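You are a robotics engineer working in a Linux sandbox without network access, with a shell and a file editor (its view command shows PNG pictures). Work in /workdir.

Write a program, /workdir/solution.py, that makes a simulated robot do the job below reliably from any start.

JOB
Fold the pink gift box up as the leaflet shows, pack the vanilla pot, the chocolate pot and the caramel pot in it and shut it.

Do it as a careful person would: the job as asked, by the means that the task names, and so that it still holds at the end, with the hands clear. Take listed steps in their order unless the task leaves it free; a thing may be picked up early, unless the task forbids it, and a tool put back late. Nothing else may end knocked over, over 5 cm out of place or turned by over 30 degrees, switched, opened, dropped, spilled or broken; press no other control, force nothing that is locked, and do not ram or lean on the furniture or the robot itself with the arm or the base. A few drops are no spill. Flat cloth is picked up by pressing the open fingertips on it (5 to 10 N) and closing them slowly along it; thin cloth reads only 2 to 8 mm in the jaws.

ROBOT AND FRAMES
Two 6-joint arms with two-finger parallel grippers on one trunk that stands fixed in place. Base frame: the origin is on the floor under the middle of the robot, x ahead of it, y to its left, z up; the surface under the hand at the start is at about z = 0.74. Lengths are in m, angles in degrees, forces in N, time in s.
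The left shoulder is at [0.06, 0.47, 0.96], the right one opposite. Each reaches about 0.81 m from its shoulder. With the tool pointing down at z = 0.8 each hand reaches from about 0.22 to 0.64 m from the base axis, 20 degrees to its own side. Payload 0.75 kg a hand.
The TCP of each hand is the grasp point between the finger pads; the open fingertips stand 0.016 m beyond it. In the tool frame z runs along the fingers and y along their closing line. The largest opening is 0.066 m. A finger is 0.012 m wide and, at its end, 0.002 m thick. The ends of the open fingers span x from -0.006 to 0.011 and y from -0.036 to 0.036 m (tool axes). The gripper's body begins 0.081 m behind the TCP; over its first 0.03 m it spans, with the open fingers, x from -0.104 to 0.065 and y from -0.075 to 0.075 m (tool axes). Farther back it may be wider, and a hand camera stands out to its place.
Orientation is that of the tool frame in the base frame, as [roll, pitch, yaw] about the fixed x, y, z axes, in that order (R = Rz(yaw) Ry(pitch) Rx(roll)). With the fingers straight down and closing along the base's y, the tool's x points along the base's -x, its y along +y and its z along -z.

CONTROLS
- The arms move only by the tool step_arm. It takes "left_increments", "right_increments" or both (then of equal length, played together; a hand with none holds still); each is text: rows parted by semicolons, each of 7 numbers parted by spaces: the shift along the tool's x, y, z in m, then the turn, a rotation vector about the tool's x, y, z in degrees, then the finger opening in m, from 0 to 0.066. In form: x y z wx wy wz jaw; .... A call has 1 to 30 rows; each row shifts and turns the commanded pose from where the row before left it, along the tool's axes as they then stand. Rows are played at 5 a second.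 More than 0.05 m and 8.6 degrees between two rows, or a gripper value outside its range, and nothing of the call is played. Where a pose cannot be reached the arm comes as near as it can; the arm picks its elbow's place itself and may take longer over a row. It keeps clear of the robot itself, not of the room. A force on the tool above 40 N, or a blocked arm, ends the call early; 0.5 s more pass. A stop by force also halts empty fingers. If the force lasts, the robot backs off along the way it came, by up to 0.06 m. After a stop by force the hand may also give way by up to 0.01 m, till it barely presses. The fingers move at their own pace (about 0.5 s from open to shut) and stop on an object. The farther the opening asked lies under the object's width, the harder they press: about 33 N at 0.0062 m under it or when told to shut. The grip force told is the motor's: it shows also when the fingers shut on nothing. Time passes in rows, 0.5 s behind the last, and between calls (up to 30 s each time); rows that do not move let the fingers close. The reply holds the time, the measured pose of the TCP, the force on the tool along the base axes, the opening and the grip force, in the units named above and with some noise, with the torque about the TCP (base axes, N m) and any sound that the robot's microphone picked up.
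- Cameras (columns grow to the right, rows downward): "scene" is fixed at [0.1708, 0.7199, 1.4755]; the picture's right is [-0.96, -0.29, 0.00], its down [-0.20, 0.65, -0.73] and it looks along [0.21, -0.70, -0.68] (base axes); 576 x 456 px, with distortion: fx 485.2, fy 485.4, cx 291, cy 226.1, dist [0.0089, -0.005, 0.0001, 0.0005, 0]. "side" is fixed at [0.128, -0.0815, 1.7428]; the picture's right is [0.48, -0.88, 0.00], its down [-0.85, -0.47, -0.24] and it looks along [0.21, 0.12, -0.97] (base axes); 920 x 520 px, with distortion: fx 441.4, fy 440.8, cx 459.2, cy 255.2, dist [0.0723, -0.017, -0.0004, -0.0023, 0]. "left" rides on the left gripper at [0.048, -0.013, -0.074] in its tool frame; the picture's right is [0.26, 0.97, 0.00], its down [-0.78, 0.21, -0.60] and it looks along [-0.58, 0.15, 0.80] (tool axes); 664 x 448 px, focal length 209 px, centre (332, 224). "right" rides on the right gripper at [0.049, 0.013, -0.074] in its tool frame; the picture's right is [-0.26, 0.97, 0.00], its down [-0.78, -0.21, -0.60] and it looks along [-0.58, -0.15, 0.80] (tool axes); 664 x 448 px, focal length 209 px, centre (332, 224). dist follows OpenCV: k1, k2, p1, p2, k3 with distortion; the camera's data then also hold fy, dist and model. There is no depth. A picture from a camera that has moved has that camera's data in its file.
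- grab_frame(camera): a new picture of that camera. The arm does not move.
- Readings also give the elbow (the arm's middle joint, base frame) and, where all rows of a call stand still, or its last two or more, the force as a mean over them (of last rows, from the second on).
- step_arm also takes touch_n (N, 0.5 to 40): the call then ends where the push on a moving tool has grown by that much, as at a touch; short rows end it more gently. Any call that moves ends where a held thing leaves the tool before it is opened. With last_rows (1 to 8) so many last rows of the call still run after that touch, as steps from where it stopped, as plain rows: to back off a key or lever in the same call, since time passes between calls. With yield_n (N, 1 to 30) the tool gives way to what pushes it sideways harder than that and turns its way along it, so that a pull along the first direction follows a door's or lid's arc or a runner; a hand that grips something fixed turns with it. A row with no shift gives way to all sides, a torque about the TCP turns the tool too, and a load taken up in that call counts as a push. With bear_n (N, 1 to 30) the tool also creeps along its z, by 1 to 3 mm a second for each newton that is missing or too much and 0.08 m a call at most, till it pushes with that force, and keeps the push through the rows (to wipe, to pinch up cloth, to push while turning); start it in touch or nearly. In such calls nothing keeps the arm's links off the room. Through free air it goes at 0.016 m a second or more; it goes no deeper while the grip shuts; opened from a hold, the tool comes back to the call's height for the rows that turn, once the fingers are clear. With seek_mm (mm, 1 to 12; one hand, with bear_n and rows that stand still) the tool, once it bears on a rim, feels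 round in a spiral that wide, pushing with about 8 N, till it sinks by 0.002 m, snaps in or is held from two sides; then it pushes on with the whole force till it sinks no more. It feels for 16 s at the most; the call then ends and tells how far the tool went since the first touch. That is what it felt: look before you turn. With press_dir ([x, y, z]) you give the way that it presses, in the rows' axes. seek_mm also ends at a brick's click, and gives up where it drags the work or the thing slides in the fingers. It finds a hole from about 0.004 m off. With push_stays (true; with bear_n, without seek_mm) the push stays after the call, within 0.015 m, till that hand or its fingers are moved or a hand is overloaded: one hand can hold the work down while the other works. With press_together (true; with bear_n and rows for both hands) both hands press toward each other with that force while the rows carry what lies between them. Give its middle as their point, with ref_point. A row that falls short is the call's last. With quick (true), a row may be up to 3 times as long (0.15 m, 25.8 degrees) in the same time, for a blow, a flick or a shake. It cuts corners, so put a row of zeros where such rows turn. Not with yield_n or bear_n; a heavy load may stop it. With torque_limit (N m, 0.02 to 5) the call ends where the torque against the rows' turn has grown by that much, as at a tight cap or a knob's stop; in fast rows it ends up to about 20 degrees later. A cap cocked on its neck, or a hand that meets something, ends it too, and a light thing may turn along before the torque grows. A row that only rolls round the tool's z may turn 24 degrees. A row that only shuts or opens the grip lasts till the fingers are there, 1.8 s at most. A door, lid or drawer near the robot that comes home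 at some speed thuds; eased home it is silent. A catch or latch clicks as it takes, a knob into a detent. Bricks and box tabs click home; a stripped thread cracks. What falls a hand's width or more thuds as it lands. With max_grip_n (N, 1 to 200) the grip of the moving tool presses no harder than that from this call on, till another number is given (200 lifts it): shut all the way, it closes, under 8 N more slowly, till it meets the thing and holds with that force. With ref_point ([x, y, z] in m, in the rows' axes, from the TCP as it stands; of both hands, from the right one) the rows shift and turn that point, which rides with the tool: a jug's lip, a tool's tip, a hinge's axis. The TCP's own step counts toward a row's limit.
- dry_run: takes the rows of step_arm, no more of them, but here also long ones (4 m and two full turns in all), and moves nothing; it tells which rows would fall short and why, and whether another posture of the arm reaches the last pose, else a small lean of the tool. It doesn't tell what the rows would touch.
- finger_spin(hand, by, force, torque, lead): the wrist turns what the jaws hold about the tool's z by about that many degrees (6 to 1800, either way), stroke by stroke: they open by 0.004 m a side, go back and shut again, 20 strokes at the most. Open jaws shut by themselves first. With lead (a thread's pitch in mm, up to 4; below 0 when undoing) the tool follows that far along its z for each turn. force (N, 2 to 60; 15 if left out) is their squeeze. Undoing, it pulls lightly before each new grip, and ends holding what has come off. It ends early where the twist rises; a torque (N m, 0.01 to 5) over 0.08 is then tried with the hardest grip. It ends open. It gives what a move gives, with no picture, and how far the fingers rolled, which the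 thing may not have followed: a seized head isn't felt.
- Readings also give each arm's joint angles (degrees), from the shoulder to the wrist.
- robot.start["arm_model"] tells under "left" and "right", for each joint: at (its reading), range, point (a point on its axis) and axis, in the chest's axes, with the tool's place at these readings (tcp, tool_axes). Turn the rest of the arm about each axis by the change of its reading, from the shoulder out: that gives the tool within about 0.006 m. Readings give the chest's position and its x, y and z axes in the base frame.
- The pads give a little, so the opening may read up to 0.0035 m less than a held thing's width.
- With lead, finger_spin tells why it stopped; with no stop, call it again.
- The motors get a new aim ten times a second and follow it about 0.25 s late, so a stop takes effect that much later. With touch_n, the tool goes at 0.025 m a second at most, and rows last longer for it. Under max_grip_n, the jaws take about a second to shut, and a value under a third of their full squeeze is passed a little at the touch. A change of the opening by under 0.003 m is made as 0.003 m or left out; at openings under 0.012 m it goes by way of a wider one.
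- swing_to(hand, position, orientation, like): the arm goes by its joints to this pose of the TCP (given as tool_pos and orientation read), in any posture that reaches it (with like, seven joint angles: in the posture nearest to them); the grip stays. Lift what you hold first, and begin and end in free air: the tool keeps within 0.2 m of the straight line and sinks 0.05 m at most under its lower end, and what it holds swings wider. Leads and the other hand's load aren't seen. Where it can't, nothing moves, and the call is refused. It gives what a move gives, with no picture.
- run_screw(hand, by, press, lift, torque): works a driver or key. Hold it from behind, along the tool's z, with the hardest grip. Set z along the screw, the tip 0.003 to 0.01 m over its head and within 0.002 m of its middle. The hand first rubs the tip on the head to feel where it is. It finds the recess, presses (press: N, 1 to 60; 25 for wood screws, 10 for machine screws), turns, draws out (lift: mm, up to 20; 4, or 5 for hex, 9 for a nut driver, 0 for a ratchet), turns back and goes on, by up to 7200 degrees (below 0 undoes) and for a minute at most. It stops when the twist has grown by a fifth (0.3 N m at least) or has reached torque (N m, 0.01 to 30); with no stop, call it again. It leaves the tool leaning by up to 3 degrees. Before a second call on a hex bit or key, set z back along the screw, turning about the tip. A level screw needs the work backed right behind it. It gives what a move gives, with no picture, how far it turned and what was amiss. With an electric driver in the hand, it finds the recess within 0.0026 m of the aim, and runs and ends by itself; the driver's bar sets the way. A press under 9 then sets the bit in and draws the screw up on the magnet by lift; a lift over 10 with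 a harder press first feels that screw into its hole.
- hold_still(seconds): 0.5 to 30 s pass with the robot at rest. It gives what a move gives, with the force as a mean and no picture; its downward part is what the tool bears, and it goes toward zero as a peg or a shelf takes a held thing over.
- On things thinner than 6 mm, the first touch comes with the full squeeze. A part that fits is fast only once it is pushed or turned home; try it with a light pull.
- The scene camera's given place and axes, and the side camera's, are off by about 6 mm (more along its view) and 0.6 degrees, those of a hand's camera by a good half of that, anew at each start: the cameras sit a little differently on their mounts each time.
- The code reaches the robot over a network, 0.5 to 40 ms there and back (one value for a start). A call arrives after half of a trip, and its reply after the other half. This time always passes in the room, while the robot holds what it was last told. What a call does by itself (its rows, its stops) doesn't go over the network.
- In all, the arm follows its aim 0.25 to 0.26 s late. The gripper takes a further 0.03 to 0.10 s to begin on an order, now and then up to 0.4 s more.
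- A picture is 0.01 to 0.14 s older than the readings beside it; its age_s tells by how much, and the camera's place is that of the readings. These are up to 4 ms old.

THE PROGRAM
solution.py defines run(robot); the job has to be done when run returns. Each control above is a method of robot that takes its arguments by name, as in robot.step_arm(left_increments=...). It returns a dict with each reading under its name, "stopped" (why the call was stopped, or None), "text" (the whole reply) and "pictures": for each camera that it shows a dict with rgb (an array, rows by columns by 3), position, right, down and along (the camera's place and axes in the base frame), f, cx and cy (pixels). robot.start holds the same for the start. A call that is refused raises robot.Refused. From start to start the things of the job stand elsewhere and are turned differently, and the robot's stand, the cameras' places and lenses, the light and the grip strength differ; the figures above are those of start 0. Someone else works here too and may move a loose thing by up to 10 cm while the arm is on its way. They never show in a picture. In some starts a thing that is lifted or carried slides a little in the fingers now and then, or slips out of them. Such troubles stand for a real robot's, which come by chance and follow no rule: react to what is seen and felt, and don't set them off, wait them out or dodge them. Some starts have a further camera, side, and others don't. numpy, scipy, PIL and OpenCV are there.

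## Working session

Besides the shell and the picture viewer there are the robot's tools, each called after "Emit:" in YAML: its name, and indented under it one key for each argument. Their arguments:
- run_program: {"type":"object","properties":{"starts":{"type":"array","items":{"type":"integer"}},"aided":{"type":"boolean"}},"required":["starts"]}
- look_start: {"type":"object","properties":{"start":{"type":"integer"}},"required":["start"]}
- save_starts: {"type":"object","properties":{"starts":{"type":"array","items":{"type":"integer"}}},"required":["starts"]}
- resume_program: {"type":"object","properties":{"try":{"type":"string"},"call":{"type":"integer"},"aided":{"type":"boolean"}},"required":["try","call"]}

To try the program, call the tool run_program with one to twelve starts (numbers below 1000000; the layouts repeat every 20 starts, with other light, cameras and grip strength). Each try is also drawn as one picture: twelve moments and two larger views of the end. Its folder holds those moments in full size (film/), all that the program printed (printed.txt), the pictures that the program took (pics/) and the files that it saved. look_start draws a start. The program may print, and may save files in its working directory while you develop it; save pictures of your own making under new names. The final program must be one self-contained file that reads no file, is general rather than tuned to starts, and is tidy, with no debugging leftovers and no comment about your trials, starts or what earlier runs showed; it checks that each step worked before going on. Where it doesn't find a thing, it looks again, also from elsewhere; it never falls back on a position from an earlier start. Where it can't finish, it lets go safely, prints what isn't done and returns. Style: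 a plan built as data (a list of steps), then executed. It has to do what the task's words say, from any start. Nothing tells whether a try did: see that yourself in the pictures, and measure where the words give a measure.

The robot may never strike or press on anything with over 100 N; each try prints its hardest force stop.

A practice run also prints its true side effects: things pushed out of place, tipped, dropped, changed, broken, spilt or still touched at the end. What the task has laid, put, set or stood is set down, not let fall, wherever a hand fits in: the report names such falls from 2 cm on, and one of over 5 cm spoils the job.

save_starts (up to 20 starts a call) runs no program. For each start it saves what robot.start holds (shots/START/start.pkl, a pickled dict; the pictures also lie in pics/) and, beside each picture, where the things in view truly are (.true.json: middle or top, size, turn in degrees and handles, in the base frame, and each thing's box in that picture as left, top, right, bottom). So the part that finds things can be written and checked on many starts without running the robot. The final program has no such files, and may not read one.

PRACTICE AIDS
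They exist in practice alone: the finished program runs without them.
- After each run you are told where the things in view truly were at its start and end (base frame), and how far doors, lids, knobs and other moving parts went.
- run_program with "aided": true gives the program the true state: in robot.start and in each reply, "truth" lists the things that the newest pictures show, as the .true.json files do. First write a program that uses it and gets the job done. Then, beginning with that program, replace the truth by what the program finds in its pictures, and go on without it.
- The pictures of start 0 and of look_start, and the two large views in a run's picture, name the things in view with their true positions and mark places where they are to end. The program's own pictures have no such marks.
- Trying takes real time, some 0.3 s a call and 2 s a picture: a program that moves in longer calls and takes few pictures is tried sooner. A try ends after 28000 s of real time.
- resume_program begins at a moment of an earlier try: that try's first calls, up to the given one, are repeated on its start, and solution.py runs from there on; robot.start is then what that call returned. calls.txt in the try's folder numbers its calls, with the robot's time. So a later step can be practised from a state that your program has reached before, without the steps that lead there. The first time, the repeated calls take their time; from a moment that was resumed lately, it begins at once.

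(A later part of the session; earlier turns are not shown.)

```bash
cd /workdir; grep -n "^def \|^[A-Z]" dev/s3.py; sed -n 1,175p dev/s3.py
```

```text
3:X=np.array([1.,0,0]); SIDE={L:-1,R_:1}
4:def ramp(a,b,rate): return np.linspace(a,b,int(abs(b-a)/rate)+2)[1:]
5:def lifted(spot,d): return (np.add(spot[0],d if not np.isscalar(d) else (0,0,d)),)+tuple(spot[1:])
6:def back_off(spot,d): return (spot[0]-d*spot[1][:,2],)+tuple(spot[1:3])
7:def pry(b,h,edge,out,yaw,roll,grip,press):
26:def wall_frame(wall,t):
29:def flat(b,h,edge,out,yaw,roll,grip,press):
32:def front_push(t,gap=0,f=0):
36:def fold_front(b,t0=18,top=151):
45:def wall_axes(t,tilt,rise=0):
48:def under(t,u=-80,s=115,w=6,W=60):
51:def ear_grip(t,W=0,out=0,r=30.5,s=26,tilt=45):
55:def press_on(b,h,at,R,f=14):
59:def raise_back(b):
70:def overfold_back(b,t0=55,top=151,hold=8):
81:I=np.interp
82:def ear_push(h,wall,t,phi,gap=0):
90:def fold_ear(b,h,wall,top=150):
99:def e2(a): return np.array([cos(a),sin(a)])
100:def inner_point(to,ab,r): return np.array([105.8,.75])+55.9*e2(to)+5*e2(to+5)+r*e2(ab)
101:def end_spot(h,o,w,W,lean,jaw=None):
105:def outer_tip(h,p,W,lean,jaw=None): return end_spot(h,*(np.array(p)-W*e2(-lean)),W,lean,jaw)
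106:def lift_end(b,h,top=80,shift=None):
118:END_PATH=[(170,74,0,25),(150,84,0,27),(130,90,0,30),(112,91,20,36),(96,87,45,44),(83,77,54,44),(74,66,46,34),(69,55,41,20),(69,44,39,8),(73,35,35,0),(79,28,29,0),(85,23,23,0),(92,20,16,0)]
119:def close_end(b,h):
128:def lid_grip(t,al,W=0,out=0,u=-84,s=20,tilt=40):
131:HOLD={R_:((75,-8),A(180,22,-10)),L:((-55,0),A(90,-8,-3))}
132:def hold(b,h,f=14): press_on(b,h,*HOLD[h],f)
133:def unhold(b,h):
136:def overfold_lid(b,t0=52,top=151,lean=-65):
152:def ear_pinch(wall,t,W=0,up=0,f=0):
155:def stand_wall(b,wall,stay=False,top=94):
162:def ridge(to,tt): return np.array([105.8,.75])+55.9*e2(to)+5*e2(to+tt)
163:def ridge_spot(h,to,tt,gap=0,f=0,fa=90,lean=15,v=0):
166:def lock_spot(side,to,tt,lean,roll,reach,gap=0,f=0,fa=90,inset=2,W=60,v=36):
173:def lock_end(b,side,h=L):
186:def shift_box(b,d,hands=HANDS,f=4):
190:def crease_spot(h,to,tt,slope,lean,gap=0,f=0,fa=90,r=7):
195:def crease_top(b,h):
206:def roll_in(b,h):
215:def top_spot(h,to,tt,lean,gap=0,f=0,fa=90,inset=2):
219:def press_top(b,h,to=52,tt=29):
230:def stagger(h,lean,reach,rise=25,W=60):
235:def prop_spot(h,to,gap=0,f=0,W=60,r=46):
239:def press_top(b,h,to=52,W=60):
252:def edge_spot(h,p,lean,f=0,fa=90):
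256:def press_top(b,h,to=52):
269:def pinch_spot(h,tip,W,lean,jaw=None,f=0,fi=0,v=0):
273:def ridge_gap(tip,tt,lean): return (np.array(tip)-ridge(90,tt))@e2(-lean)+.75
274:def ridge_roll(b,h,to=52,lean=46,r=42,f=10,grip=200,v=0):
288:def ridge_press(b,h,lean=56,r=48,f=22,v=10):
296:def ear_to_floor(b,f=16):
300:def raise_outer(b,h,to=52,lean=46,r=44,v=0,W=54):
307:def squeeze_roll(b,h,lean=56,r=44,f=14,v=0):
314:def deep_pinch(t,W=0,up=0,f=0,r=33,s=2.6):
317:def stand_deep(b,t=80,top=92,f=16):
324:def pinch_spot(h,tip,W,lean,jaw=None,f=0,fi=0,v=None):
328:def shut_end(b,h):
348:def clamp_end(b,h,f=12):
352:def free_ear(b):
354:def lock(b,h,lean=60,grip=17):
370:def high_clamp(b,h,w=44,lean=-2,grip=17,f=24):
378:def v_roll(b,h,w=44,lean=-2,grip=19):
385:def slide(b,h,w=44,lean=-2,f=26,n=5):
389:def roll_crease(b,h,w0=33,w=38,lean=56,grip=22,f=10,end=12):
397:def pot_spot(p,R,jaw,up=0,f=0): return (np.add(p,(0,0,34+up))+8*R[:,2],R,jaw,f)
398:def pack(b,name,u,lean,v=2):
408:def here(b,h):
410:def travel(b,h,spot,H=215):
415:def pack(b,name,u,lean,v=1):
434:def lid_frame(beta): return np.array([0,51,56.55]),np.array([0,-sin(beta),cos(beta)]),np.array([0,-cos(beta),-sin(beta)])
435:def wing_push(h,beta,phi,gap=0):
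438:def fold_wing(b,h,beta=-33,top=175):
444:def lid_push(beta,f=0,s=82,u=-45):
446:def tuck_push(beta,phi,r=35,gap=0,u=45):
449:def shut_lid(b):
463:def wing_grip(h,beta,phi,W=0,out=0,psi=35,s=66,r=29):
466:def tuck_grip(beta,phi,W=0,out=0,psi=8,u=-30,r=34):
469:def tuck_vee(beta,phi,gap=0,a=36,c=27,u=22,f=0,lean=10):
473:def wing_side(h,beta,phi,gap=0,s=68,r=34):
476:def fold_wings(b,top=115,low=55,be=-12):
488:def fold_tuck(b,top=112,be=-62):
499:def wings_in(b,end=52,top=98):
507:def tuck_in(b,top=118):
from dbg import *
from sk import L,R_,cos,sin,UP,drag,jaws,tips
X=np.array([1.,0,0]); SIDE={L:-1,R_:1}
def ramp(a,b,rate): return np.linspace(a,b,int(abs(b-a)/rate)+2)[1:]
def lifted(spot,d): return (np.add(spot[0],d if not np.isscalar(d) else (0,0,d)),)+tuple(spot[1:])
def back_off(spot,d): return (spot[0]-d*spot[1][:,2],)+tuple(spot[1:3])
def pry(b,h,edge,out,yaw,roll,grip,press):
    out=np.array([*out,0.]); heel=np.array([*edge,0])+out*(2.5-66); C=lambda t:tips(b,h,edge,out,t)
    def S(W,a,lift=0,jaw=None,f=0):
        y=out*cos(a)+UP*sin(a); Q=turn(np.cross(out,UP)*np.radians(a))
        return (heel-2*out+y*(2+W/2)+lift*UP,Q@A(yaw),W if jaw is None else jaw,f)
    b.settle(h,S(66,-1.3,50),n=1,max_grip_n=grip)
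    b.look(h,loosen=(3,1.5))
    b.settle(h,S(66,-1.3,9),n=2)
    b.go(h,S(66,-1.3,1.5),S(66,-1.3,f=press),step=.004,quiet=True); C('press')
    jaws(b,h,42,n=4); C('pinch')
    W=b.arms[h].width/MM; a=-1.3; ok=W>55
    for angles in (np.r_[ramp(-1.3,1,.25),ramp(1,3,.5),ramp(3,14,1)],ramp(14,roll,1.5)):
        if not ok: break
        b.go(h,*[S(W-7*(t/42)**2,t,jaw=42,f=press) for t in angles],quiet=True); a=angles[-1]; C('roll %.0f'%a)
        ok=b.arms[h].width/MM>47
    if ok: b.go(h,*[S(W-7*(a/42)**2,a,jaw=42,f=press)]*20,quiet=True)
    W=b.arms[h].width/MM; Wo=min(66,W+7)
    b.go(h,S(W,a,0.5,jaw=W,f=press*.3),S(Wo,a,4),S(Wo,a,10),S(Wo,a*.5,45),S(66,0,80),quiet=True); C('off')
    return ok
def wall_frame(wall,t):
    m=1 if wall=='back' else -1
    return np.array([0,m*51,.75]),np.array([0,m*cos(t),sin(t)]),np.array([0,-m*sin(t),cos(t)])
def flat(b,h,edge,out,yaw,roll,grip,press):
    for k in range(4):
        if pry(b,h,edge,out,yaw,roll,grip,press): return
def front_push(t,gap=0,f=0):
    o,e,n=wall_frame('front',t); R=A(90,-20,-3); y=R[:,1]*np.sign(R[1,1])
    tip=o+55.8*e-np.interp(t,[20,50],[8,13])*wall_frame('front',max(t,90))[1]-np.interp(t,[20,90,150],[0,.75,3.3])*n+(22,-gap,0)
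    return (tip+33*y,R,66,f*n+np.array([0,np.interp(t,[30,70],[3,0]),0])*(f>0))
def fold_front(b,t0=18,top=151):
    p,R,W,_=front_push(t0,7)
    b.go(L,(p+(0,0,60),R,W),free=True,quiet=True); b.look(L,loosen=(2,1))
    b.settle(L,(p+(0,0,15),R,W),n=0); b.settle(L,(p,R,W),n=1)
    b.go(L,front_push(t0,0,.5),step=.004)
    for a,c in ((t0,45),(45,70),(70,110),(110,140),(140,top)):
        if not b.go(L,*[front_push(t,0,np.interp(t,[20,160],[1,4])) for t in ramp(a,c,3)]): return
    b.take(b.robot.hold_still(seconds=8))
    b.go(L,*[front_push(t,0,1) for t in ramp(top,100,4)],front_push(95,8),lifted(front_push(95,12),70))
def wall_axes(t,tilt,rise=0):
    e=np.array([0,cos(t),sin(t)]); n=np.cross(X,e)
    return aim(cos(rise)*(sin(tilt)*e-cos(tilt)*X)+sin(rise)*n,e),e,n
def under(t,u=-80,s=115,w=6,W=60):
    R,e,n=wall_axes(t,np.interp(t,[0,90],[0,35]),np.interp(t,[0,45,90],[36,18,12])); y=R[:,1]*np.sign(R[:,1]@n)
    return (np.array([u,51,w*cos(min(t,90))])+s*e+y*W/2,R,W)
def ear_grip(t,W=0,out=0,r=30.5,s=26,tilt=45):
    R,e,n=wall_axes(t,tilt); Q=turn(-e*np.radians(np.interp(t,[120,150],[0,26])))
    Q=Q if (Q@-X)@n<=0 else Q.T
    return (np.array([-103.5,51,.75])+s*e-r*Q@X-out*Q@R[:,2],Q@R,W)
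def press_on(b,h,at,R,f=14):
    b.go(h,([*at,130],R,0),far=True,free=True,quiet=True)
    b.go(h,([*at,15],R,0),free=True,quiet=True)
    b.go(h,([*at,1.5],R,0),([*at,1,],R,0,f),step=.006)
def raise_back(b):
    b.go(L,lifted(under(0,-170),(0,0,90)),far=True,free=True,quiet=True)
    b.settle(L,lifted(under(0,-165),30),n=1); b.look(L,loosen=(2,1))
    Rh=A(180,22,-18); press_on(b,R_,(75,0),Rh)
    b.settle(L,under(0,-160))
    b.go(L,under(0,-80),step=.008)
    for t0 in (0,30,60):
        b.go(L,*[under(t) for t in range(t0+5,t0+31,5)])
    b.take(b.robot.hold_still(seconds=8))
    b.go(L,*[under(t) for t in range(85,45,-5)],under(50,-190),lifted(under(50,-210),40))
    b.go(R_,([75,0,1.5],Rh,0),([75,-5,30],Rh,0),([100,-30,130],Rh,0),([280,-30,170],Rh,0))
def overfold_back(b,t0=55,top=151,hold=8):
    b.go(L,ear_grip(t0,50,70),far=True,free=True,quiet=True); b.look(L,loosen=(2,1))
    b.settle(L,ear_grip(t0,50,30),n=1)
    b.settle(L,ear_grip(t0,50),n=1)
    b.go(L,*[ear_grip(t0,W) for W in (35,20,10,0,0,0)],max_grip_n=200)
    for a,c in ((t0,90),(90,120),(120,135),(135,145),(145,top)):
        b.go(L,*[ear_grip(t) for t in ramp(a,c,3)])
    b.mark()
    b.take(b.robot.hold_still(seconds=hold)); b.look(L)
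    b.go(L,*[ear_grip(t) for t in ramp(top,90,3)])
    b.go(L,ear_grip(90,10),ear_grip(90,30),ear_grip(90,30,60))
I=np.interp
def ear_push(h,wall,t,phi,gap=0):
    k=SIDE[h]; o,e,n=wall_frame(wall,t)
    d=k*X*cos(phi)+n*sin(phi); out=k*X*sin(phi)-n*cos(phi)
    p=o+k*103.5*X+I(phi,[0,150],[29,25])*e+I(phi,[0,50],[41,38])*d+(4.5+gap)*out
    if wall=='front': R=A(95,k*22,I(phi,[0,130],[0,4]))
    elif h==L: R=A(105,-I(phi,[0,60],[40,36]),I(phi,[0,130],[-10,-20]))
    else: R=A(70,I(phi,[0,90],[36,22]),I(phi,[0,130],[0,-20]))
    return (p,R,0)
def fold_ear(b,h,wall,top=150):
    t=b.robot.th[wall]['now']; p0=b.robot.th[f'{h} {wall} ear']['now']; S=lambda phi,gap=0:ear_push(h,wall,t,phi,gap); k=SIDE[h]
    b.go(h,back_off(S(p0,10),70)[:2]+(66,),far=True,free=True,quiet=True)
    b.look(h,loosen=(2,1))
    b.settle(h,back_off(S(p0,10),40),n=0); b.settle(h,S(p0,10),n=1)
    for a,c in ((p0,60),(60,100),(100,top)):
        if not b.go(h,*[S(x) for x in ramp(a,c,8)],free=True): return
    b.take(b.robot.hold_still(seconds=8))
    b.go(h,*[S(a) for a in ramp(top,90,8)],S(90,8),back_off(S(90,8),70),free=True)
def e2(a): return np.array([cos(a),sin(a)])
def inner_point(to,ab,r): return np.array([105.8,.75])+55.9*e2(to)+5*e2(to+5)+r*e2(ab)
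def end_spot(h,o,w,W,lean,jaw=None):
    k=SIDE[h]; lv=I(lean,[0,30],[-11,0]) if h==L else I(lean,[0,20,44],[-20,-10,0])*I(o,[110,170],[1,.3])
    p=np.array([k*(o+W/2*cos(lean)),-12,w-W/2*sin(lean)])
    return (p,turn((0,k*np.radians(lean),0))@A(0,0,lv),W if jaw is None else jaw)
def outer_tip(h,p,W,lean,jaw=None): return end_spot(h,*(np.array(p)-W*e2(-lean)),W,lean,jaw)
def lift_end(b,h,top=80,shift=None):
    p,R,W=outer_tip(h,(230,7),30,27)
    b.go(h,(p+(0,0,110),R,W),far=True,free=True,quiet=True); b.look(h,loosen=(2,1))
    b.settle(h,(p+(0,0,15),R,W),n=0); b.settle(h,(p,R,W),n=1)
    b.go(h,*[outer_tip(h,inner_point(np.interp(a,[25,63],[0,4]),a,54.3)-17*e2(63),30,27) for a in ramp(22,63,4)])
    g=inner_point(4,63,39)
    b.go(h,*[outer_tip(h,g,W,27) for W in (20,10,1)],end_spot(h,*g,0,27),end_spot(h,*g,0,27),max_grip_n=200)
    S=lambda to:end_spot(h,*inner_point(to,np.interp(to,[4,40,80],[63,75,90]),39),0,90-np.interp(to,[4,40,80],[63,75,90]))
    b.go(h,*[S(t) for t in ramp(4,45,4)]); b.go(h,*[S(t) for t in ramp(45,top,4)])
    if shift: shift_box(b,shift,f=2); b.look(*HANDS)
    b.take(b.robot.hold_still(seconds=8))
    p,R,W=S(48); b.go(h,*[S(t) for t in ramp(top,48,6)],(p,R,40),(p-40*R[:,2],R,40))
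END_PATH=[(170,74,0,25),(150,84,0,27),(130,90,0,30),(112,91,20,36),(96,87,45,44),(83,77,54,44),(74,66,46,34),(69,55,41,20),(69,44,39,8),(73,35,35,0),(79,28,29,0),(85,23,23,0),(92,20,16,0)]
def close_end(b,h):
    p,R,W=end_spot(h,195,72,0,25)
    b.go(h,(p+(0,0,60),R,0),(p,R,0),free=True)
    for i,P in enumerate(END_PATH):
        if not b.go(h,end_spot(h,*P),step=.006,swing=4,free=i<7,quiet=i<5): return
        if i==7: b.mark()
    b.mark(); b.look(h)
    b.go(h,end_spot(h,100,18,6,0,0),end_spot(h,100,18,6,0,0),end_spot(h,100,18,6,0,0))
    b.go(h,end_spot(h,100,18,6,0,24),end_spot(h,100,110,6,0,24))
def lid_grip(t,al,W=0,out=0,u=-84,s=20,tilt=40):
    R,e,n=wall_axes(al,tilt); o,ew,_=wall_frame('back',t)
    return (o+55.8*ew+u*X+s*e-out*R[:,2],R,W)
HOLD={R_:((75,-8),A(180,22,-10)),L:((-55,0),A(90,-8,-3))}
def hold(b,h,f=14): press_on(b,h,*HOLD[h],f)
def unhold(b,h):
    at,R=HOLD[h]; k=SIDE[h]
    b.go(h,([*at,1.5],R,0),back_off(([*at,1.5],R,0),70),([k*200,-40,150],R,0),([k*290,-40,170],R,0),quiet=True)
def overfold_lid(b,t0=52,top=151,lean=-65):
    b.go(L,lid_grip(t0,t0,50,110),far=True,free=True,quiet=True); b.look(L,loosen=(2,1))
    b.settle(L,lid_grip(t0,t0,50,80),n=1); hold(b,R_,18)
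    b.settle(L,lid_grip(t0,t0,50),n=1)
    b.go(L,*[lid_grip(t0,t0,W) for W in (35,20,10,0,0,0)],max_grip_n=200)
    al=lambda t:np.interp(t,[t0,120,top],[t0,120+lean+5,top+lean])
    for a,c in ((t0,75),(75,90),(90,105),(105,120)):
        b.go(L,*[lid_grip(t,al(t)) for t in ramp(a,c,3)])
    b.mark(); unhold(b,R_)
    for a,c in ((120,121),(121,135),(135,145),(145,top)):
        b.go(L,*[lid_grip(t,al(t)) for t in ramp(a,c,3)])
    b.take(b.robot.hold_still(seconds=8)); b.look(L)
    end=90+lean*.6
    for a,c in ((top,120),(120,90)):
        b.go(L,*[lid_grip(t,np.interp(t,[90,top],[end,top+lean])) for t in ramp(a,c,3)])
    b.go(L,lid_grip(90,end,10),lid_grip(90,end,30),lid_grip(90,end,30,100))
def ear_pinch(wall,t,W=0,up=0,f=0):
    o,e,n=wall_frame(wall,t); m=1 if wall=='back' else -1
    return (o-103.5*X+30*e+32*n+up*UP,A(180,0,(-14 if m>0 else 2)+m*(92-t)*.9),W,f)
def stand_wall(b,wall,stay=False,top=94):
    t=b.robot.th[wall]['now']; S=lambda *a,**k:ear_pinch(wall,*a,**k)
    b.go(L,S(t,66,75),far=True,free=True,quiet=True); b.look(L,loosen=(2,1))
    b.settle(L,S(t,30,40),S(t,30),n=1)
    b.go(L,*[S(t,W) for W in (15,5,0,0)],max_grip_n=200)
    b.go(L,*[S(a,0,0,I(a,[t,top],[0,3])) for a in ramp(t,top,3)],S(top,0,0,10 if stay else 3))
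    if not stay: b.go(L,S(90),S(90,10),S(90,24),S(90,24,60))
def ridge(to,tt): return np.array([105.8,.75])+55.9*e2(to)+5*e2(to+tt)
def ridge_spot(h,to,tt,gap=0,f=0,fa=90,lean=15,v=0):
    k=SIDE[h]; R=A(90,k*lean,-3); p=ridge(to,tt)+(1+gap)*e2(90-lean)
    return (np.array([k*p[0],v,p[1]]),R,0,-f*np.array([k*cos(fa),0,sin(fa)]))
def lock_spot(side,to,tt,lean,roll,reach,gap=0,f=0,fa=90,inset=2,W=60,v=36):
    """back fingertip on the ridge; reach: how far the front fingertip stands outward of the back one"""
    k=SIDE[side]; R=turn((0,k*np.radians(lean),0))@A(k*90,0,-roll)
    for _ in range(4):
        y=R[:,1]*np.sign(R[1,1]); R=turn((0,0,(k*reach+W*y[0])/(W*y[1])))@R
    y=R[:,1]*np.sign(R[1,1]); p=ridge(to,tt)+e2(90-lean)+gap*e2(to)-inset*e2(-lean)
    return (np.array([k*p[0],v,p[1]])-y*(W/2+1),R,W,-f*np.array([k*cos(fa),0,sin(fa)]))
def lock_end(b,side,h=L):
    to,tt=b.robot.th[side+' outer']['now'],b.robot.th[side+' top']['now']; S=lambda *a,**k:lock_spot(side,*a,**k)
    b.go(h,lifted(S(to,tt,12,-5,3,25),50)[:2]+(66,),far=True,free=True); b.look(h,loosen=(2,1))
```

```bash
cd /workdir; sed -n 186,189p dev/s3.py; sed -n 269,272p dev/s3.py; sed -n 314,525p dev/s3.py; cat solution.py; cat dev/off.py dev/t4.py
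```

```text
def shift_box(b,d,hands=HANDS,f=4):
    tr=b.tracker; M=frame(tr.desk()[:3,:3]@np.array([*d,0.])*MM)
    b.both({h:[Spot(M@b.tracker.tool(h,b.arms[h].joints)@TIP,None,-UP*f)] for h in hands},step=.006)
    tr.x[:2]+=M[:2,3]; tr.loosen(3,1)
def pinch_spot(h,tip,W,lean,jaw=None,f=0,fi=0,v=0):
    k=SIDE[h]; lv=I(lean,[0,30],[-8,3]) if h==L else I(lean,[0,20,44],[-18,-8,2])
    p=np.array(tip)-W/2*e2(-lean)
    return (np.array([k*p[0],v,p[1]]),turn((0,k*np.radians(lean),0))@A(0,0,lv),W if jaw is None else jaw,np.array([-k*fi,0,-f]))
def deep_pinch(t,W=0,up=0,f=0,r=33,s=2.6):
    o,e,n=wall_frame('back',t)
    return (o-103.5*X+s*e+r*n+up*UP,A(180,0,-14+(92-t)*.9),W,f)
def stand_deep(b,t=80,top=92,f=16):
    S=deep_pinch
    b.go(L,S(t,66,100),far=True,free=True,quiet=True); b.look(L,loosen=(2,1))
    b.settle(L,S(t,30,60),S(t,30,20),S(t,30),n=1)
    b.go(L,*[S(t,W) for W in (15,5,0,0)],max_grip_n=200)
    b.go(L,*[S(a,0,0,I(a,[t,top],[0,4])) for a in ramp(t,top,2)])
    b.go(L,S(top,0,0,f))
def pinch_spot(h,tip,W,lean,jaw=None,f=0,fi=0,v=None):
    k=SIDE[h]; lv=I(lean,[0,28,44],[-13,-2,0]) if h==L else I(lean,[0,20,44],[-18,-8,2])
    p=np.array(tip)-W/2*e2(-lean); v={L:-8,R_:0}[h] if v is None else v
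    return (np.array([k*p[0],v,p[1]]),turn((0,k*np.radians(lean),0))@A(0,0,lv),W if jaw is None else jaw,np.array([-k*fi,0,-f]))
def shut_end(b,h):
    S=lambda *a,**k:pinch_spot(h,*a,**k); N=lambda o,w,W,lean:S(np.array([o,w])+W*e2(-lean),W,lean)
    b.go(h,lifted(N(195,72,0,25),60),N(195,72,0,25),free=True)
    for P in END_PATH[:5]: b.go(h,N(*P),step=.006,swing=4,free=True,quiet=P!=END_PATH[4])
    for tip,W in (((112,34),62),((106.5,34),52),((106,34),38),((106,36),26),((105.8,48),14)):
        b.go(h,S(tip,W,56),step=.004,free=True)
    b.look(h,loosen=(1,.5)); b.mark()
    tip=np.array([105.8,48.75])
    for d,g in ((2,2),(3,6),(4,11),(5,15),(6,19)): b.go(h,S(tip-(0,d),13,56,f=g,fi=2),step=.002)
    tip=np.array([106.,44])
    b.go(h,*[S(tip,ridge_gap(tip,80,56),56,0,18,2)]*4,max_grip_n=200)
    for a in (44,32,20): b.go(h,S(tip,ridge_gap(tip,80,a),a,0,14,2),swing=2)
    b.go(h,S(tip,ridge_gap(tip,80,0),0,0,16),*[S(tip,6,0,0,16)]*3,swing=2,max_grip_n=15)
    for w in (38,30,22,16): b.go(h,S((106,w),6,0,0,21),step=.001)
    b.mark()
    o=abs((inv(b.tracker.desk())@b.tip(h))[0,3]/MM); b.say('o',o)
    T=lambda d,w,j,f=0:S((o+d,w),0,0,j,f)
    b.go(h,T(0,12,0),T(0,12,14),T(0,14,14),T(0,68,14),T(-2,68,0),T(-2,66,0),T(-2,62,0),max_grip_n=200)
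    for w,f in ((59,2),(58,8),(57,14),(57,20)): b.go(h,T(-2,w,0,f),step=.002)
    b.go(h,T(-2,58,0),T(-2,100,0),T(-2,100,50)); b.look(h); b.mark()
def clamp_end(b,h,f=12):
    S=lambda w,j,f=0:pinch_spot(h,(103.3,w),0,0,j,f)
    b.go(h,S(90,30),free=True,quiet=True); b.go(h,S(20,30),free=True,quiet=True); b.go(h,S(6,30),S(4,12),S(3,12,4),quiet=True)
    b.go(h,*[S(2,0,6)]*3,S(2,0,f),max_grip_n=200)
def free_ear(b):
    S=deep_pinch; b.go(L,S(91),S(91,12),S(91,24,4),S(91,24,100))
def lock(b,h,lean=60,grip=17):
    S=lambda *a,**k:pinch_spot(h,*a,**k); G=lambda w,a,tt=30:ridge_gap((106,w),tt,a)
    b.go(h,S((106,16),6,0,0),*[S((106,w),G(w,a)+g,a) for w,a,g in ((18,5,4),(22,20,5),(30,42,6),(40,lean,6),(48,lean,3))],step=.006,swing=4,max_grip_n=grip)
    b.look(h,loosen=(1,.5)); b.mark()
    W=G(48.75,lean)+.5
    for d,g in ((0,0),(2,2),(3,6),(4,11),(5,15),(6,19),(7,21)): b.go(h,S((105.8,48.75-d),W,lean,f=g,fi=2),step=.002)
    tip=(106.,44)
    b.go(h,*[S(tip,G(44,lean,75),lean,0,20,2)]*10)
    for a in (48,36,24,12,0): b.go(h,S(tip,G(44,a,78),a,0,18,2),swing=2)
    for w in (38,30,22,16): b.go(h,S((106,w),6,0,0,21),step=.001)
    b.mark()
    o=abs((inv(b.tracker.desk())@b.tip(h))[0,3]/MM); b.say('o',o)
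    T=lambda d,w,j,f=0:S((o+d,w),0,0,j,f)
    b.go(h,T(0,12,0),T(0,12,14),T(0,14,14),T(0,68,14),T(-1,68,0),T(-1,66,0),T(-1,62,0),max_grip_n=200)
    for w,f in ((59,2),(58,8),(57,14),(57,20)): b.go(h,T(-1,w,0,f),step=.002)
    b.go(h,T(-1,58,0),T(-1,100,0),T(-1,100,50)); b.look(h); b.mark()
def high_clamp(b,h,w=44,lean=-2,grip=17,f=24):
    S=lambda *a,**k:pinch_spot(h,*a,**k)
    b.go(h,S((112,75),40,lean),S((112,w),40,lean),free=True)
    b.go(h,S((107.5,w),34,lean),free=True)
    b.go(h,*[S((107,w),W,lean) for W in (28,22,16,12,9)],free=True,max_grip_n=grip)
    b.go(h,*[S((106.5,w),6.5,lean,0)]*4)
    for d,g in ((1,8),(3,16),(5,f),(8,f),(11,f),(14,f)):
        if not b.go(h,S((106.5,w-d),6.5,lean,0,g),step=.001): b.anchor(h)
def v_roll(b,h,w=44,lean=-2,grip=19):
    S=lambda *a,**k:pinch_spot(h,*a,**k); N=lambda o,w,W,lean:S(np.array([o,w])+W*e2(-lean),W,lean)
    b.go(h,lifted(N(195,72,0,25),60),N(195,72,0,25),free=True,quiet=True)
    for P in END_PATH[:9]: b.go(h,N(*P),step=.006,swing=4,free=True,quiet=P not in END_PATH[5:])
    b.go(h,S((107.5,w-2),32,lean),free=True); b.look(h,loosen=(1,.5)); b.mark()
    b.go(h,*[S((107,w),W,lean) for W in (28,22,16,12,9)],free=True,max_grip_n=grip)
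    b.go(h,*[S((106.5,w),6.5,lean,0)]*14); b.mark()
def slide(b,h,w=44,lean=-2,f=26,n=5):
    S=lambda *a,**k:pinch_spot(h,*a,**k)
    for d,g in [(1,8),(2,16)]+[(3+i,f) for i in range(n)]:
        if not b.go(h,*[S((106.5,w-d),6.5,lean,0,g)]*(6 if g==f else 1),step=.001): b.anchor(h)
def roll_crease(b,h,w0=33,w=38,lean=56,grip=22,f=10,end=12):
    S=lambda *a,**k:pinch_spot(h,*a,**k); G=lambda w,a,tt=30:ridge_gap((106,w),tt,a)
    b.go(h,S((106.5,w0),6,0,0),S((106.5,w0),6,0,12),*[S((106.5,w),G(w,a)+g,a) for a,g in ((5,8),(20,8),(42,8),(lean,8))],step=.006,swing=4,max_grip_n=grip)
    b.go(h,S((106,w),G(w,lean)+8,lean),free=True)
    b.go(h,*[S((106,w),G(w,lean)+g,lean,f=p) for g,p in ((4,0),(0,2))])
    b.go(h,*[S((106,w),G(w,lean,35),lean,0,f)]*5)
    for a in ramp(lean,end,9): b.go(h,S((106,w),G(w,a,min(95,35+1.4*(lean-a))),a,0,f),swing=2)
    b.take(b.robot.hold_still(seconds=6)); b.mark()
def pot_spot(p,R,jaw,up=0,f=0): return (np.add(p,(0,0,34+up))+8*R[:,2],R,jaw,f)
def pack(b,name,u,lean,v=2):
    h=R_; R=A(90,lean,0); get=lambda:apply(inv(b.tracker.desk()),b.robot.th[name]['centre'])/MM-(0,0,21.5)
    p=get(); b.go(h,pot_spot(p,R,66,95),far=True,free=True); b.look(h); p=get(); b.say(name,p)
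    b.settle(h,pot_spot(p,R,66,30),n=1); b.settle(h,pot_spot(p,R,66),n=1)
    b.go(h,*[pot_spot(p,R,W) for W in (58,30,30,30,30,30)],max_grip_n=18)
    b.go(h,pot_spot(p,R,None,8),pot_spot(p,R,None,70),step=.012); b.look(h); b.say(name,get(),b.robot.th[name]['tilt'])
    q=np.array([u,v,1.5])
    b.go(h,pot_spot((p[0],v,p[2]),R,None,70),pot_spot(q,R,None,75),free=True); b.look(h); b.say(name,get(),b.robot.th[name]['tilt'])
    b.settle(h,pot_spot(q,R,None,50),n=1); b.go(h,pot_spot(q,R,None,8),free=True); b.go(h,pot_spot(q,R,None,0),pot_spot(q,R,None,-1,3),step=.003)
    b.go(h,pot_spot(q,R,None,0),*[pot_spot(q,R,56,0)]*3); b.go(h,pot_spot(q,R,56,30),pot_spot(q,R,56,90),step=.012); b.look(h); b.say(name,get(),b.robot.th[name]['tilt']); b.mark()
def here(b,h):
    T=inv(b.tracker.desk())@b.tip(h); return T[:3,3]/MM,T[:3,:3]
def travel(b,h,spot,H=215):
    p,R=here(b,h); q=np.array(spot[0],float)
    if p[2]<H: b.go(h,([*p[:2],H],R),quiet=True)
    b.go(h,([*q[:2],max(H,q[2])],spot[1],spot[2]),far=True,free=True,quiet=True)
    b.go(h,spot,free=True)
def pack(b,name,u,lean,v=1):
    h=R_; R0=A(90,lean,0); get=lambda n=name:apply(inv(b.tracker.desk()),b.robot.th[n]['centre'])/MM-(0,0,21.5)
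    p=get(); R=R0; travel(b,h,pot_spot(p,R,66,45))
    for k in range(5):
        b.look(h); q=get(); b.say(name,q)
        if k and np.linalg.norm(q-p)<1.5: break
        p=q; others=[get(n+' pot') for n in ('vanilla','chocolate','caramel') if n+' pot'!=name]
        def room(a):
            y=turn((0,0,np.radians(a)))@(0,1,0); return min(min(np.linalg.norm((p+s*39*y-o)[:2]) for o in others for s in(-1,1))-33,12)-abs(a)/20
        a=max(range(-45,61,15),key=room); R=turn((0,0,np.radians(a)))@R0; b.say('turn',a,room(a))
        b.settle(h,pot_spot(p,R,66,35),n=1)
    b.settle(h,pot_spot(p,R,66),n=1)
    b.go(h,*[pot_spot(p,R,W) for W in (58,30,30,30,30,30)],max_grip_n=18)
    b.go(h,pot_spot(p,R,None,8),pot_spot(p,R,None,70),step=.012); b.look(h); b.say(name,get(),b.robot.th[name]['tilt'])
    q=np.array([u,v,1.5]); R=R0
    b.go(h,pot_spot((p[0],v,p[2]),R,None,70),pot_spot(q,R,None,75),free=True); b.look(h); b.say(name,get(),b.robot.th[name]['tilt'])
    b.settle(h,pot_spot(q,R,None,50),n=1); b.go(h,pot_spot(q,R,None,8),free=True); b.go(h,pot_spot(q,R,None,0),pot_spot(q,R,None,-1,3),step=.003)
    b.go(h,pot_spot(q,R,None,0),*[pot_spot(q,R,56,0)]*3); b.go(h,pot_spot(q,R,56,30),pot_spot(q,R,56,90),step=.012); b.look(h); b.say(name,get(),b.robot.th[name]['tilt']); b.mark()
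    b.go(h,pot_spot((190,-10,0),R,66,100),quiet=True)
def lid_frame(beta): return np.array([0,51,56.55]),np.array([0,-sin(beta),cos(beta)]),np.array([0,-cos(beta),-sin(beta)])
def wing_push(h,beta,phi,gap=0):
    k=SIDE[h]; o,e,n=lid_frame(beta); d=k*X*cos(phi)+n*sin(phi); out=k*X*sin(phi)-n*cos(phi)
    return (o+k*97.5*X+56*e+I(phi,[0,90],[33,37])*d+(I(phi,[0,90],[18,3])+gap)*out,A(0,k*(12 if h==L else 24),I(phi,[0,150],[14,6])),0)
def fold_wing(b,h,beta=-33,top=175):
    S=lambda *a:wing_push(h,beta,*a)
    travel(b,h,lifted(S(0,25),60)); b.look(h); b.go(h,S(0,25),free=True)
    for a,c in ((-10,45),(45,90),(90,135),(135,160),(160,top)): b.go(h,*[S(x) for x in ramp(a,c,8)],free=True)
    b.take(b.robot.hold_still(seconds=8)); b.look(h); b.say(b.robot.angles())
    b.go(h,*[S(a) for a in ramp(top,80,8)],S(80,15),lifted(S(80,25),90),free=True); b.look(h); b.say(b.robot.angles()); b.mark()
def lid_push(beta,f=0,s=82,u=-45):
    o,e,n=lid_frame(beta); return (o+u*X+s*e-I(beta,[0,70],[4,1])*n,A(90,-20,I(beta,[0,60],[8,4])),0,f)
def tuck_push(beta,phi,r=35,gap=0,u=45):
    o,e,n=lid_frame(beta); _,d,m=lid_frame(beta+phi)
    return (o+99.2*e+u*X+r*d-(3+gap)*m,A(0,20,I(phi,[30,110],[-3,-26])),0)
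def shut_lid(b):
    R=lid_push(0)[1]
    travel(b,L,([-45,158,150],R,0)); b.look(L)
    b.go(L,([-45,110,135],R,0),step=.008,free=True); b.go(L,([-45,85,132],R,0),step=.008,free=True)
    for a,c in ((-15,0),(0,20),(20,35),(35,58)): b.go(L,*[lid_push(x) for x in ramp(a,c,4)],free=True)
    b.mark()
    travel(b,R_,tuck_push(58,0,35,30),170); b.look(R_)
    for a,c in ((0,50),(50,90),(90,116)): b.go(R_,*[tuck_push(58,x) for x in ramp(a,c,8)],free=True)
    b.look(R_); b.mark()
    b.both({L:[lid_push(x) for x in ramp(58,68,2)],R_:[tuck_push(x,115,I(x,[58,68],[35,27])) for x in ramp(58,68,2)]})
    p=tuck_push(68,115,27,15); b.go(R_,p,back_off(p,30),lifted(back_off(p,30),(120,20,60))); b.look(R_)
    b.go(L,*[lid_push(x,I(x,[68,90],[0,3])) for x in ramp(68,88,3)])
    for x,f in ((90,5),(92,9),(93,14)): b.go(L,lid_push(x,f))
    b.mark(); b.go(L,lifted(lid_push(90),10),lifted(lid_push(90),100)); b.take(b.robot.hold_still(seconds=5)); b.look(L); b.say(b.robot.angles())
def wing_grip(h,beta,phi,W=0,out=0,psi=35,s=66,r=29):
    k=SIDE[h]; o,e,n=lid_frame(beta); d=k*X*cos(phi)+n*sin(phi); back=cos(psi)*e+sin(psi)*d
    return (o+k*97.5*X+s*e+r*d+out*back,aim(back,d),W)
def tuck_grip(beta,phi,W=0,out=0,psi=8,u=-30,r=34):
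    o,e,n=lid_frame(beta); d=lid_frame(beta+phi)[1]; back=cos(psi)*d-sin(psi)*X
    return (o+99.2*e+u*X+r*d+out*back,aim(back,-X),W)
def tuck_vee(beta,phi,gap=0,a=36,c=27,u=22,f=0,lean=10):
    o,e,n=lid_frame(beta); _,d,m=lid_frame(beta+phi); top=o+99.2*e+u*X
    p,q=top-a*e-.75*n,top+c*d-.75*m; y=unit(p-q); up=np.cross(X,y); W=np.linalg.norm(p-q)
    return ((p+q)/2+gap*up,aim(cos(lean)*up+sin(lean)*X,X),W,f)
def wing_side(h,beta,phi,gap=0,s=68,r=34):
    k=SIDE[h]; o,e,n=lid_frame(beta); d=k*X*cos(phi)+n*sin(phi); out=k*X*sin(phi)-n*cos(phi)
    return (o+k*97.5*X+s*e+r*d+(3+gap)*out,A(0,k*36,8),0)
def fold_wings(b,top=115,low=55,be=-12):
    b0=b.robot.th['lid']['now']; p0={h:b.robot.th[h+' wing']['now'] for h in HANDS}
    G=lambda W,out=0:{h:[wing_grip(h,b0,p0[h],W,out)] for h in HANDS}
    b.both(G(66,60),far=True,free=True); b.look(*HANDS)
    b.both(G(40,30),free=True,quiet=True); b.both(G(40),free=True,quiet=True); b.both(G(40),free=True)
    b.both({h:[wing_grip(h,b0,p0[h],W) for W in (25,12,4,0,0,0)] for h in HANDS},max_grip_n=200)
    def to(a,c):
        n=int(np.abs(np.subtract(a,c)).max()/5)+2; P=np.linspace(a,c,n)[1:]
        b.both({h:[wing_grip(h,p[0],p[1+i]) for p in P] for i,h in enumerate(HANDS)}); return c
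    s=to((b0,p0[L],p0[R_]),(be-5,low,low)); s=to(s,(be,top,low)); b.take(b.robot.hold_still(seconds=6))
    s=to(s,(be,low,low)); s=to(s,(be,low,top)); b.take(b.robot.hold_still(seconds=6)); s=to(s,(be-5,68,68))
    b.both({h:[wing_grip(h,be-5,68,W,out) for W,out in ((10,0),(30,0),(30,70))] for h in HANDS}); b.look(*HANDS); b.say(b.robot.angles()); b.mark()
def fold_tuck(b,top=112,be=-62):
    b0=b.robot.th['lid']['now']; S=tuck_grip
    b.go(R_,([230,0,200],A(0,10,0),66),quiet=True)
    b.go(L,([-150,60,250],A(0,-10,0),66),quiet=True)
    b.go(L,S(b0,0,66,50),far=True,free=True); b.look(L)
    b.settle(L,S(b0,0,40),n=1); b.go(L,*[S(b0,0,W) for W in (25,12,4,0,0,0)])
    B=lambda p:I(p,[0,top],[b0,be])
    for a,c in ((0,30),(30,70),(70,top)): b.go(L,*[S(B(p),p) for p in ramp(a,c,5)])
    b.take(b.robot.hold_still(seconds=6))
    b.go(L,*[S(I(p,[65,top],[-30,be]),p) for p in ramp(top,65,5)])
    b.go(L,S(-30,65,10),S(-30,65,30),S(-30,65,30,50)); b.look(L); b.say(b.robot.angles()); b.mark()
def wings_in(b,end=52,top=98):
    b0=b.robot.th['lid']['now']; p0=np.mean([b.robot.th[h+' wing']['now'] for h in HANDS]); S=wing_side
    b.go(L,([-200,30,230],A(0,-10,0),66),quiet=True)
    b.both({h:[back_off(S(h,b0,p0,20),50)[:2]+(66,)] for h in HANDS},far=True,free=True); b.look(*HANDS)
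    b.both({h:[S(h,b0,p0,12)] for h in HANDS},free=True)
    b.both({h:[S(h,b0,p) for p in ramp(p0,top,5)] for h in HANDS})
    for a,c in ((b0,0),(0,20),(20,35),(35,end)): b.both({h:[S(h,x,top) for x in ramp(a,c,4)] for h in HANDS})
    b.both({h:[S(h,end,top,15),lifted(S(h,end,top,50),70)] for h in HANDS}); b.look(*HANDS); b.say(b.robot.angles()); b.mark()
def tuck_in(b,top=118):
    h=R_; b0=b.robot.th['lid']['now']; p0=b.robot.th['tuck']['now']; S=tuck_vee
    b.go(L,([-260,0,200],A(0,-10,0),66),quiet=True)
    wide=lambda sp:sp[:2]+(66,)
    b.go(h,([150,0,210],A(0,10,0),66),quiet=True); b.go(h,wide(S(b0,p0,60)),far=True,free=True); b.look(h)
    b.go(h,S(b0,p0,15),free=True); b.go(h,S(b0,p0))
    b.go(h,*[S(x,p0) for x in ramp(b0,56,3)])
    for a,c in ((p0,80),(80,100),(100,top)): b.go(h,*[S(56,p) for p in ramp(a,c,5)])
    b.go(h,*[S(x,top-(x-56)/3) for x in ramp(56,69,2)]); b.mark()
    def P(beta,W,s=63,f=0,gap=0):
        o,e,n=lid_frame(beta); R=A(90,10,I(beta,[69,90],[-22,-12])); y=R[:,1]*np.sign(R[1,1])
        return (o+22*X+s*e-(.75+gap)*n-y*W/2,R,W,f)
    b.go(h,P(69,50),P(69,66)); b.look(h)
    b.go(h,*[P(x,66) for x in ramp(69,80,3)]); b.mark()
    Q=lambda w,f=0:([22,-36,w],A(90,10,-3),0,f)
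    b.go(h,P(80,66,gap=25),Q(110),Q(95),free=True)
    b.go(h,Q(70),Q(60,1),step=.004)
    for w,f in ((57.5,3),(56,6),(54,9)): b.go(h,Q(w,f),step=.002)
    b.go(h,Q(60),Q(140)); b.take(b.robot.hold_still(seconds=10)); b.look(h); b.say(b.robot.angles())
import sys; sys.path.insert(0,'/workdir/dev')
from s3 import *
def run(robot):
    b=Lab(robot,('084',407))
    b.go(R_,([230,-10,200],A(0,10,0),66),quiet=True)
    fold_wings(b); fold_tuck(b); wings_in(b); tuck_in(b)
from dbg import *
from sk import L,R_,cos,sin,UP
class Off(Lab):
    def __init__(s,run,call,pose=None):
        st,th=pickle.loads(pickle.load(open(glob.glob(f'/workdir/runs/{run}*/states.pkl')[0],'rb'))[call]); s.__dict__.update(st)
        if pose: s.tracker.x[[0,1,5]]=pose[0],pose[1],np.radians(pose[2])
        s.q={h:np.radians([50,10,84,0,86,50]) for h in HANDS}
    def chk(s,h,p,R,jaw,angles,lim=4,skip=('f-','f+')):
        T=frame(np.array(p)*MM,R); q,miss=s.chains[h].posture(s.tracker.desk()@T@inv(TIP))
        B=s.tracker.desk()@T@inv(TIP); xm=min(apply(B,pts)[:,0].min() for pts in parts(jaw*MM).values())
        return 'miss %.0f q %s xmin %.0f '%(miss/MM,','.join('%.0f'%a for a in np.degrees(q)),xm/MM)+' '.join(clearance(T,jaw*MM,angles,lim,skip))
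def hands_gap(Ta,ja,Tb,jb):
    """rough least distance (mm) between the two hands"""
    best=(1e9,)
    for na,pa in parts(ja*MM).items():
        for nb,pb in parts(jb*MM).items():
            a,b=apply(Ta@inv(TIP),pa),apply(Tb@inv(TIP),pb); d=(a[:,None]-b[None]).reshape(-1,3)
            g=ConvexHull(d).equations[:,3].max()/MM
            best=min(best,(round(g),na,nb))
    return best

def margin(tip,jaw,angles,skip=()):
    P=panel_poses(np.eye(4),np.radians([angles.get(p.name,0) for p in PANELS[1:]])); T=tip@inv(TIP); best=(99,)
    for n,pts in parts(jaw*MM).items():
        E=HULL(n,jaw,pts)
        if n[0]!='f': best=min(best,(apply(T,pts)[:,2].min()/MM,n,'table'))
        for p,g,pose in zip(PANELS,GRID,P):
            if n[0]=='f' and p.name in skip: continue
            best=min(best,((apply(inv(T)@pose,g)@E[:,:3].T+E[:,3]).max(1).min()/MM-.75,n,p.name))
    return best
_h={}
def HULL(n,jaw,pts):
    if (n,jaw) not in _h: _h[n,jaw]=np.unique(ConvexHull(pts).equations.round(6),axis=0)
    return _h[n,jaw]
def reach(b,h,T):
    """IK miss, wrist distance, joint angles"""
    q,miss=b.chains[h].posture(b.tracker.desk()@T@inv(TIP)); return miss/MM,np.degrees(q)
class Fast:
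    """quick margins against a fixed box state"""
    def __init__(s,angles,skip=()):
        P=panel_poses(np.eye(4),np.radians([angles.get(p.name,0) for p in PANELS[1:]]))
        s.all=np.vstack([apply(q,g) for q,g in zip(P,GRID)]); s.id=np.concatenate([[i]*len(g) for i,g in enumerate(GRID)])
        s.keep=~np.isin(s.id,[INDEX[n] for n in skip])
    def __call__(s,tip,jaw):
        T=tip@inv(TIP); loc=apply(inv(T),s.all); near=(np.abs(loc[:,0]+.02)<.11)&(np.abs(loc[:,1])<.1)&(loc[:,2]<.04)&(loc[:,2]>-.21); best=(25,'','')
        for n,pts in parts(jaw*MM).items():
            E=HULL(n,jaw,pts); W=apply(T,pts)/MM; k=near&s.keep if n[0]=='f' else near
            if n[0]!='f':
                best=min(best,(W[:,2].min(),n,'table'))
                if W[:,0].max()>235: best=min(best,(np.maximum(W[:,2]-55,255-W[:,0]).min(),n,'pots'))
            if k.any():
                d=(loc[k]@E[:,:3].T+E[:,3]).max(1); i=d.argmin(); best=min(best,(d[i]/MM-.75,n,short(PANELS[s.id[k][i]].name)))
        return best
def joints_ok(b,h,T,jaw):
    miss,q=reach(b,h,T); B=b.tracker.desk()@T@inv(TIP); xm=min(apply(B,pts)[:,0].min() for pts in parts(jaw*MM).values())/MM
    return miss<.5 and abs(q[4])>14 and abs(q[3])<165 and abs(q[5])<165 and q[1]<65 and xm>182,q.round().astype(int).tolist(),round(xm)
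from off import *
from s3 import *
b=Off('084',407)
base={n:90 for n in INDEX if n not in('floor','lid','tuck') and 'wing' not in n}
T=lambda sp:frame(np.array(sp[0])*MM,sp[1])
def rep(h,sp,ang,skip):
    ok=joints_ok(b,h,T(sp),sp[2]); m=Fast({**base,**ang},skip)(T(sp),sp[2]); return '%s%s x%d %.0f%s/%s'%('' if ok[0] else '!',ok[1][1:],ok[2],*m)
for psi in (20,35):
  for h in HANDS:
    print(psi,h,*[rep(h,wing_grip(h,-33,phi,W,psi=psi),{'lid':-33,h+' wing':phi},[h+' wing']) for phi,W in ((0,30),(60,0),(90,0),(115,0))],sep=' | ')
  print([hands_gap(T(wing_grip(L,-33,a,psi=psi)),0,T(wing_grip(R_,-33,c,psi=psi)),0) for a,c in ((60,60),(115,50),(85,85),(115,30))])
W={'left wing':60,'right wing':60}
for psi in (0,15,45): print('tuck',psi,*[rep(L,tuck_grip(be,phi,j,psi=psi),{'lid':be,'tuck':phi,**W},['tuck']) for be,phi,j in ((-33,0,30),(-48,55,0),(-56,80,0),(-65,110,0))],sep=' | ')
for h in HANDS: print(h,*[rep(h,wing_side(h,be,phi),{'lid':be,'tuck':60,h+' wing':phi},[h+' wing']) for be,phi in ((-33,60),(-33,97),(20,97),(55,97))],sep=' | ')
W={'left wing':88,'right wing':88}
print(*[rep(R_,tuck_vee(be,phi),{'lid':be,'tuck':phi,**W},['tuck','lid']) for be,phi in ((45,60),(58,60),(58,118),(68,116))],sep=' | ')
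```

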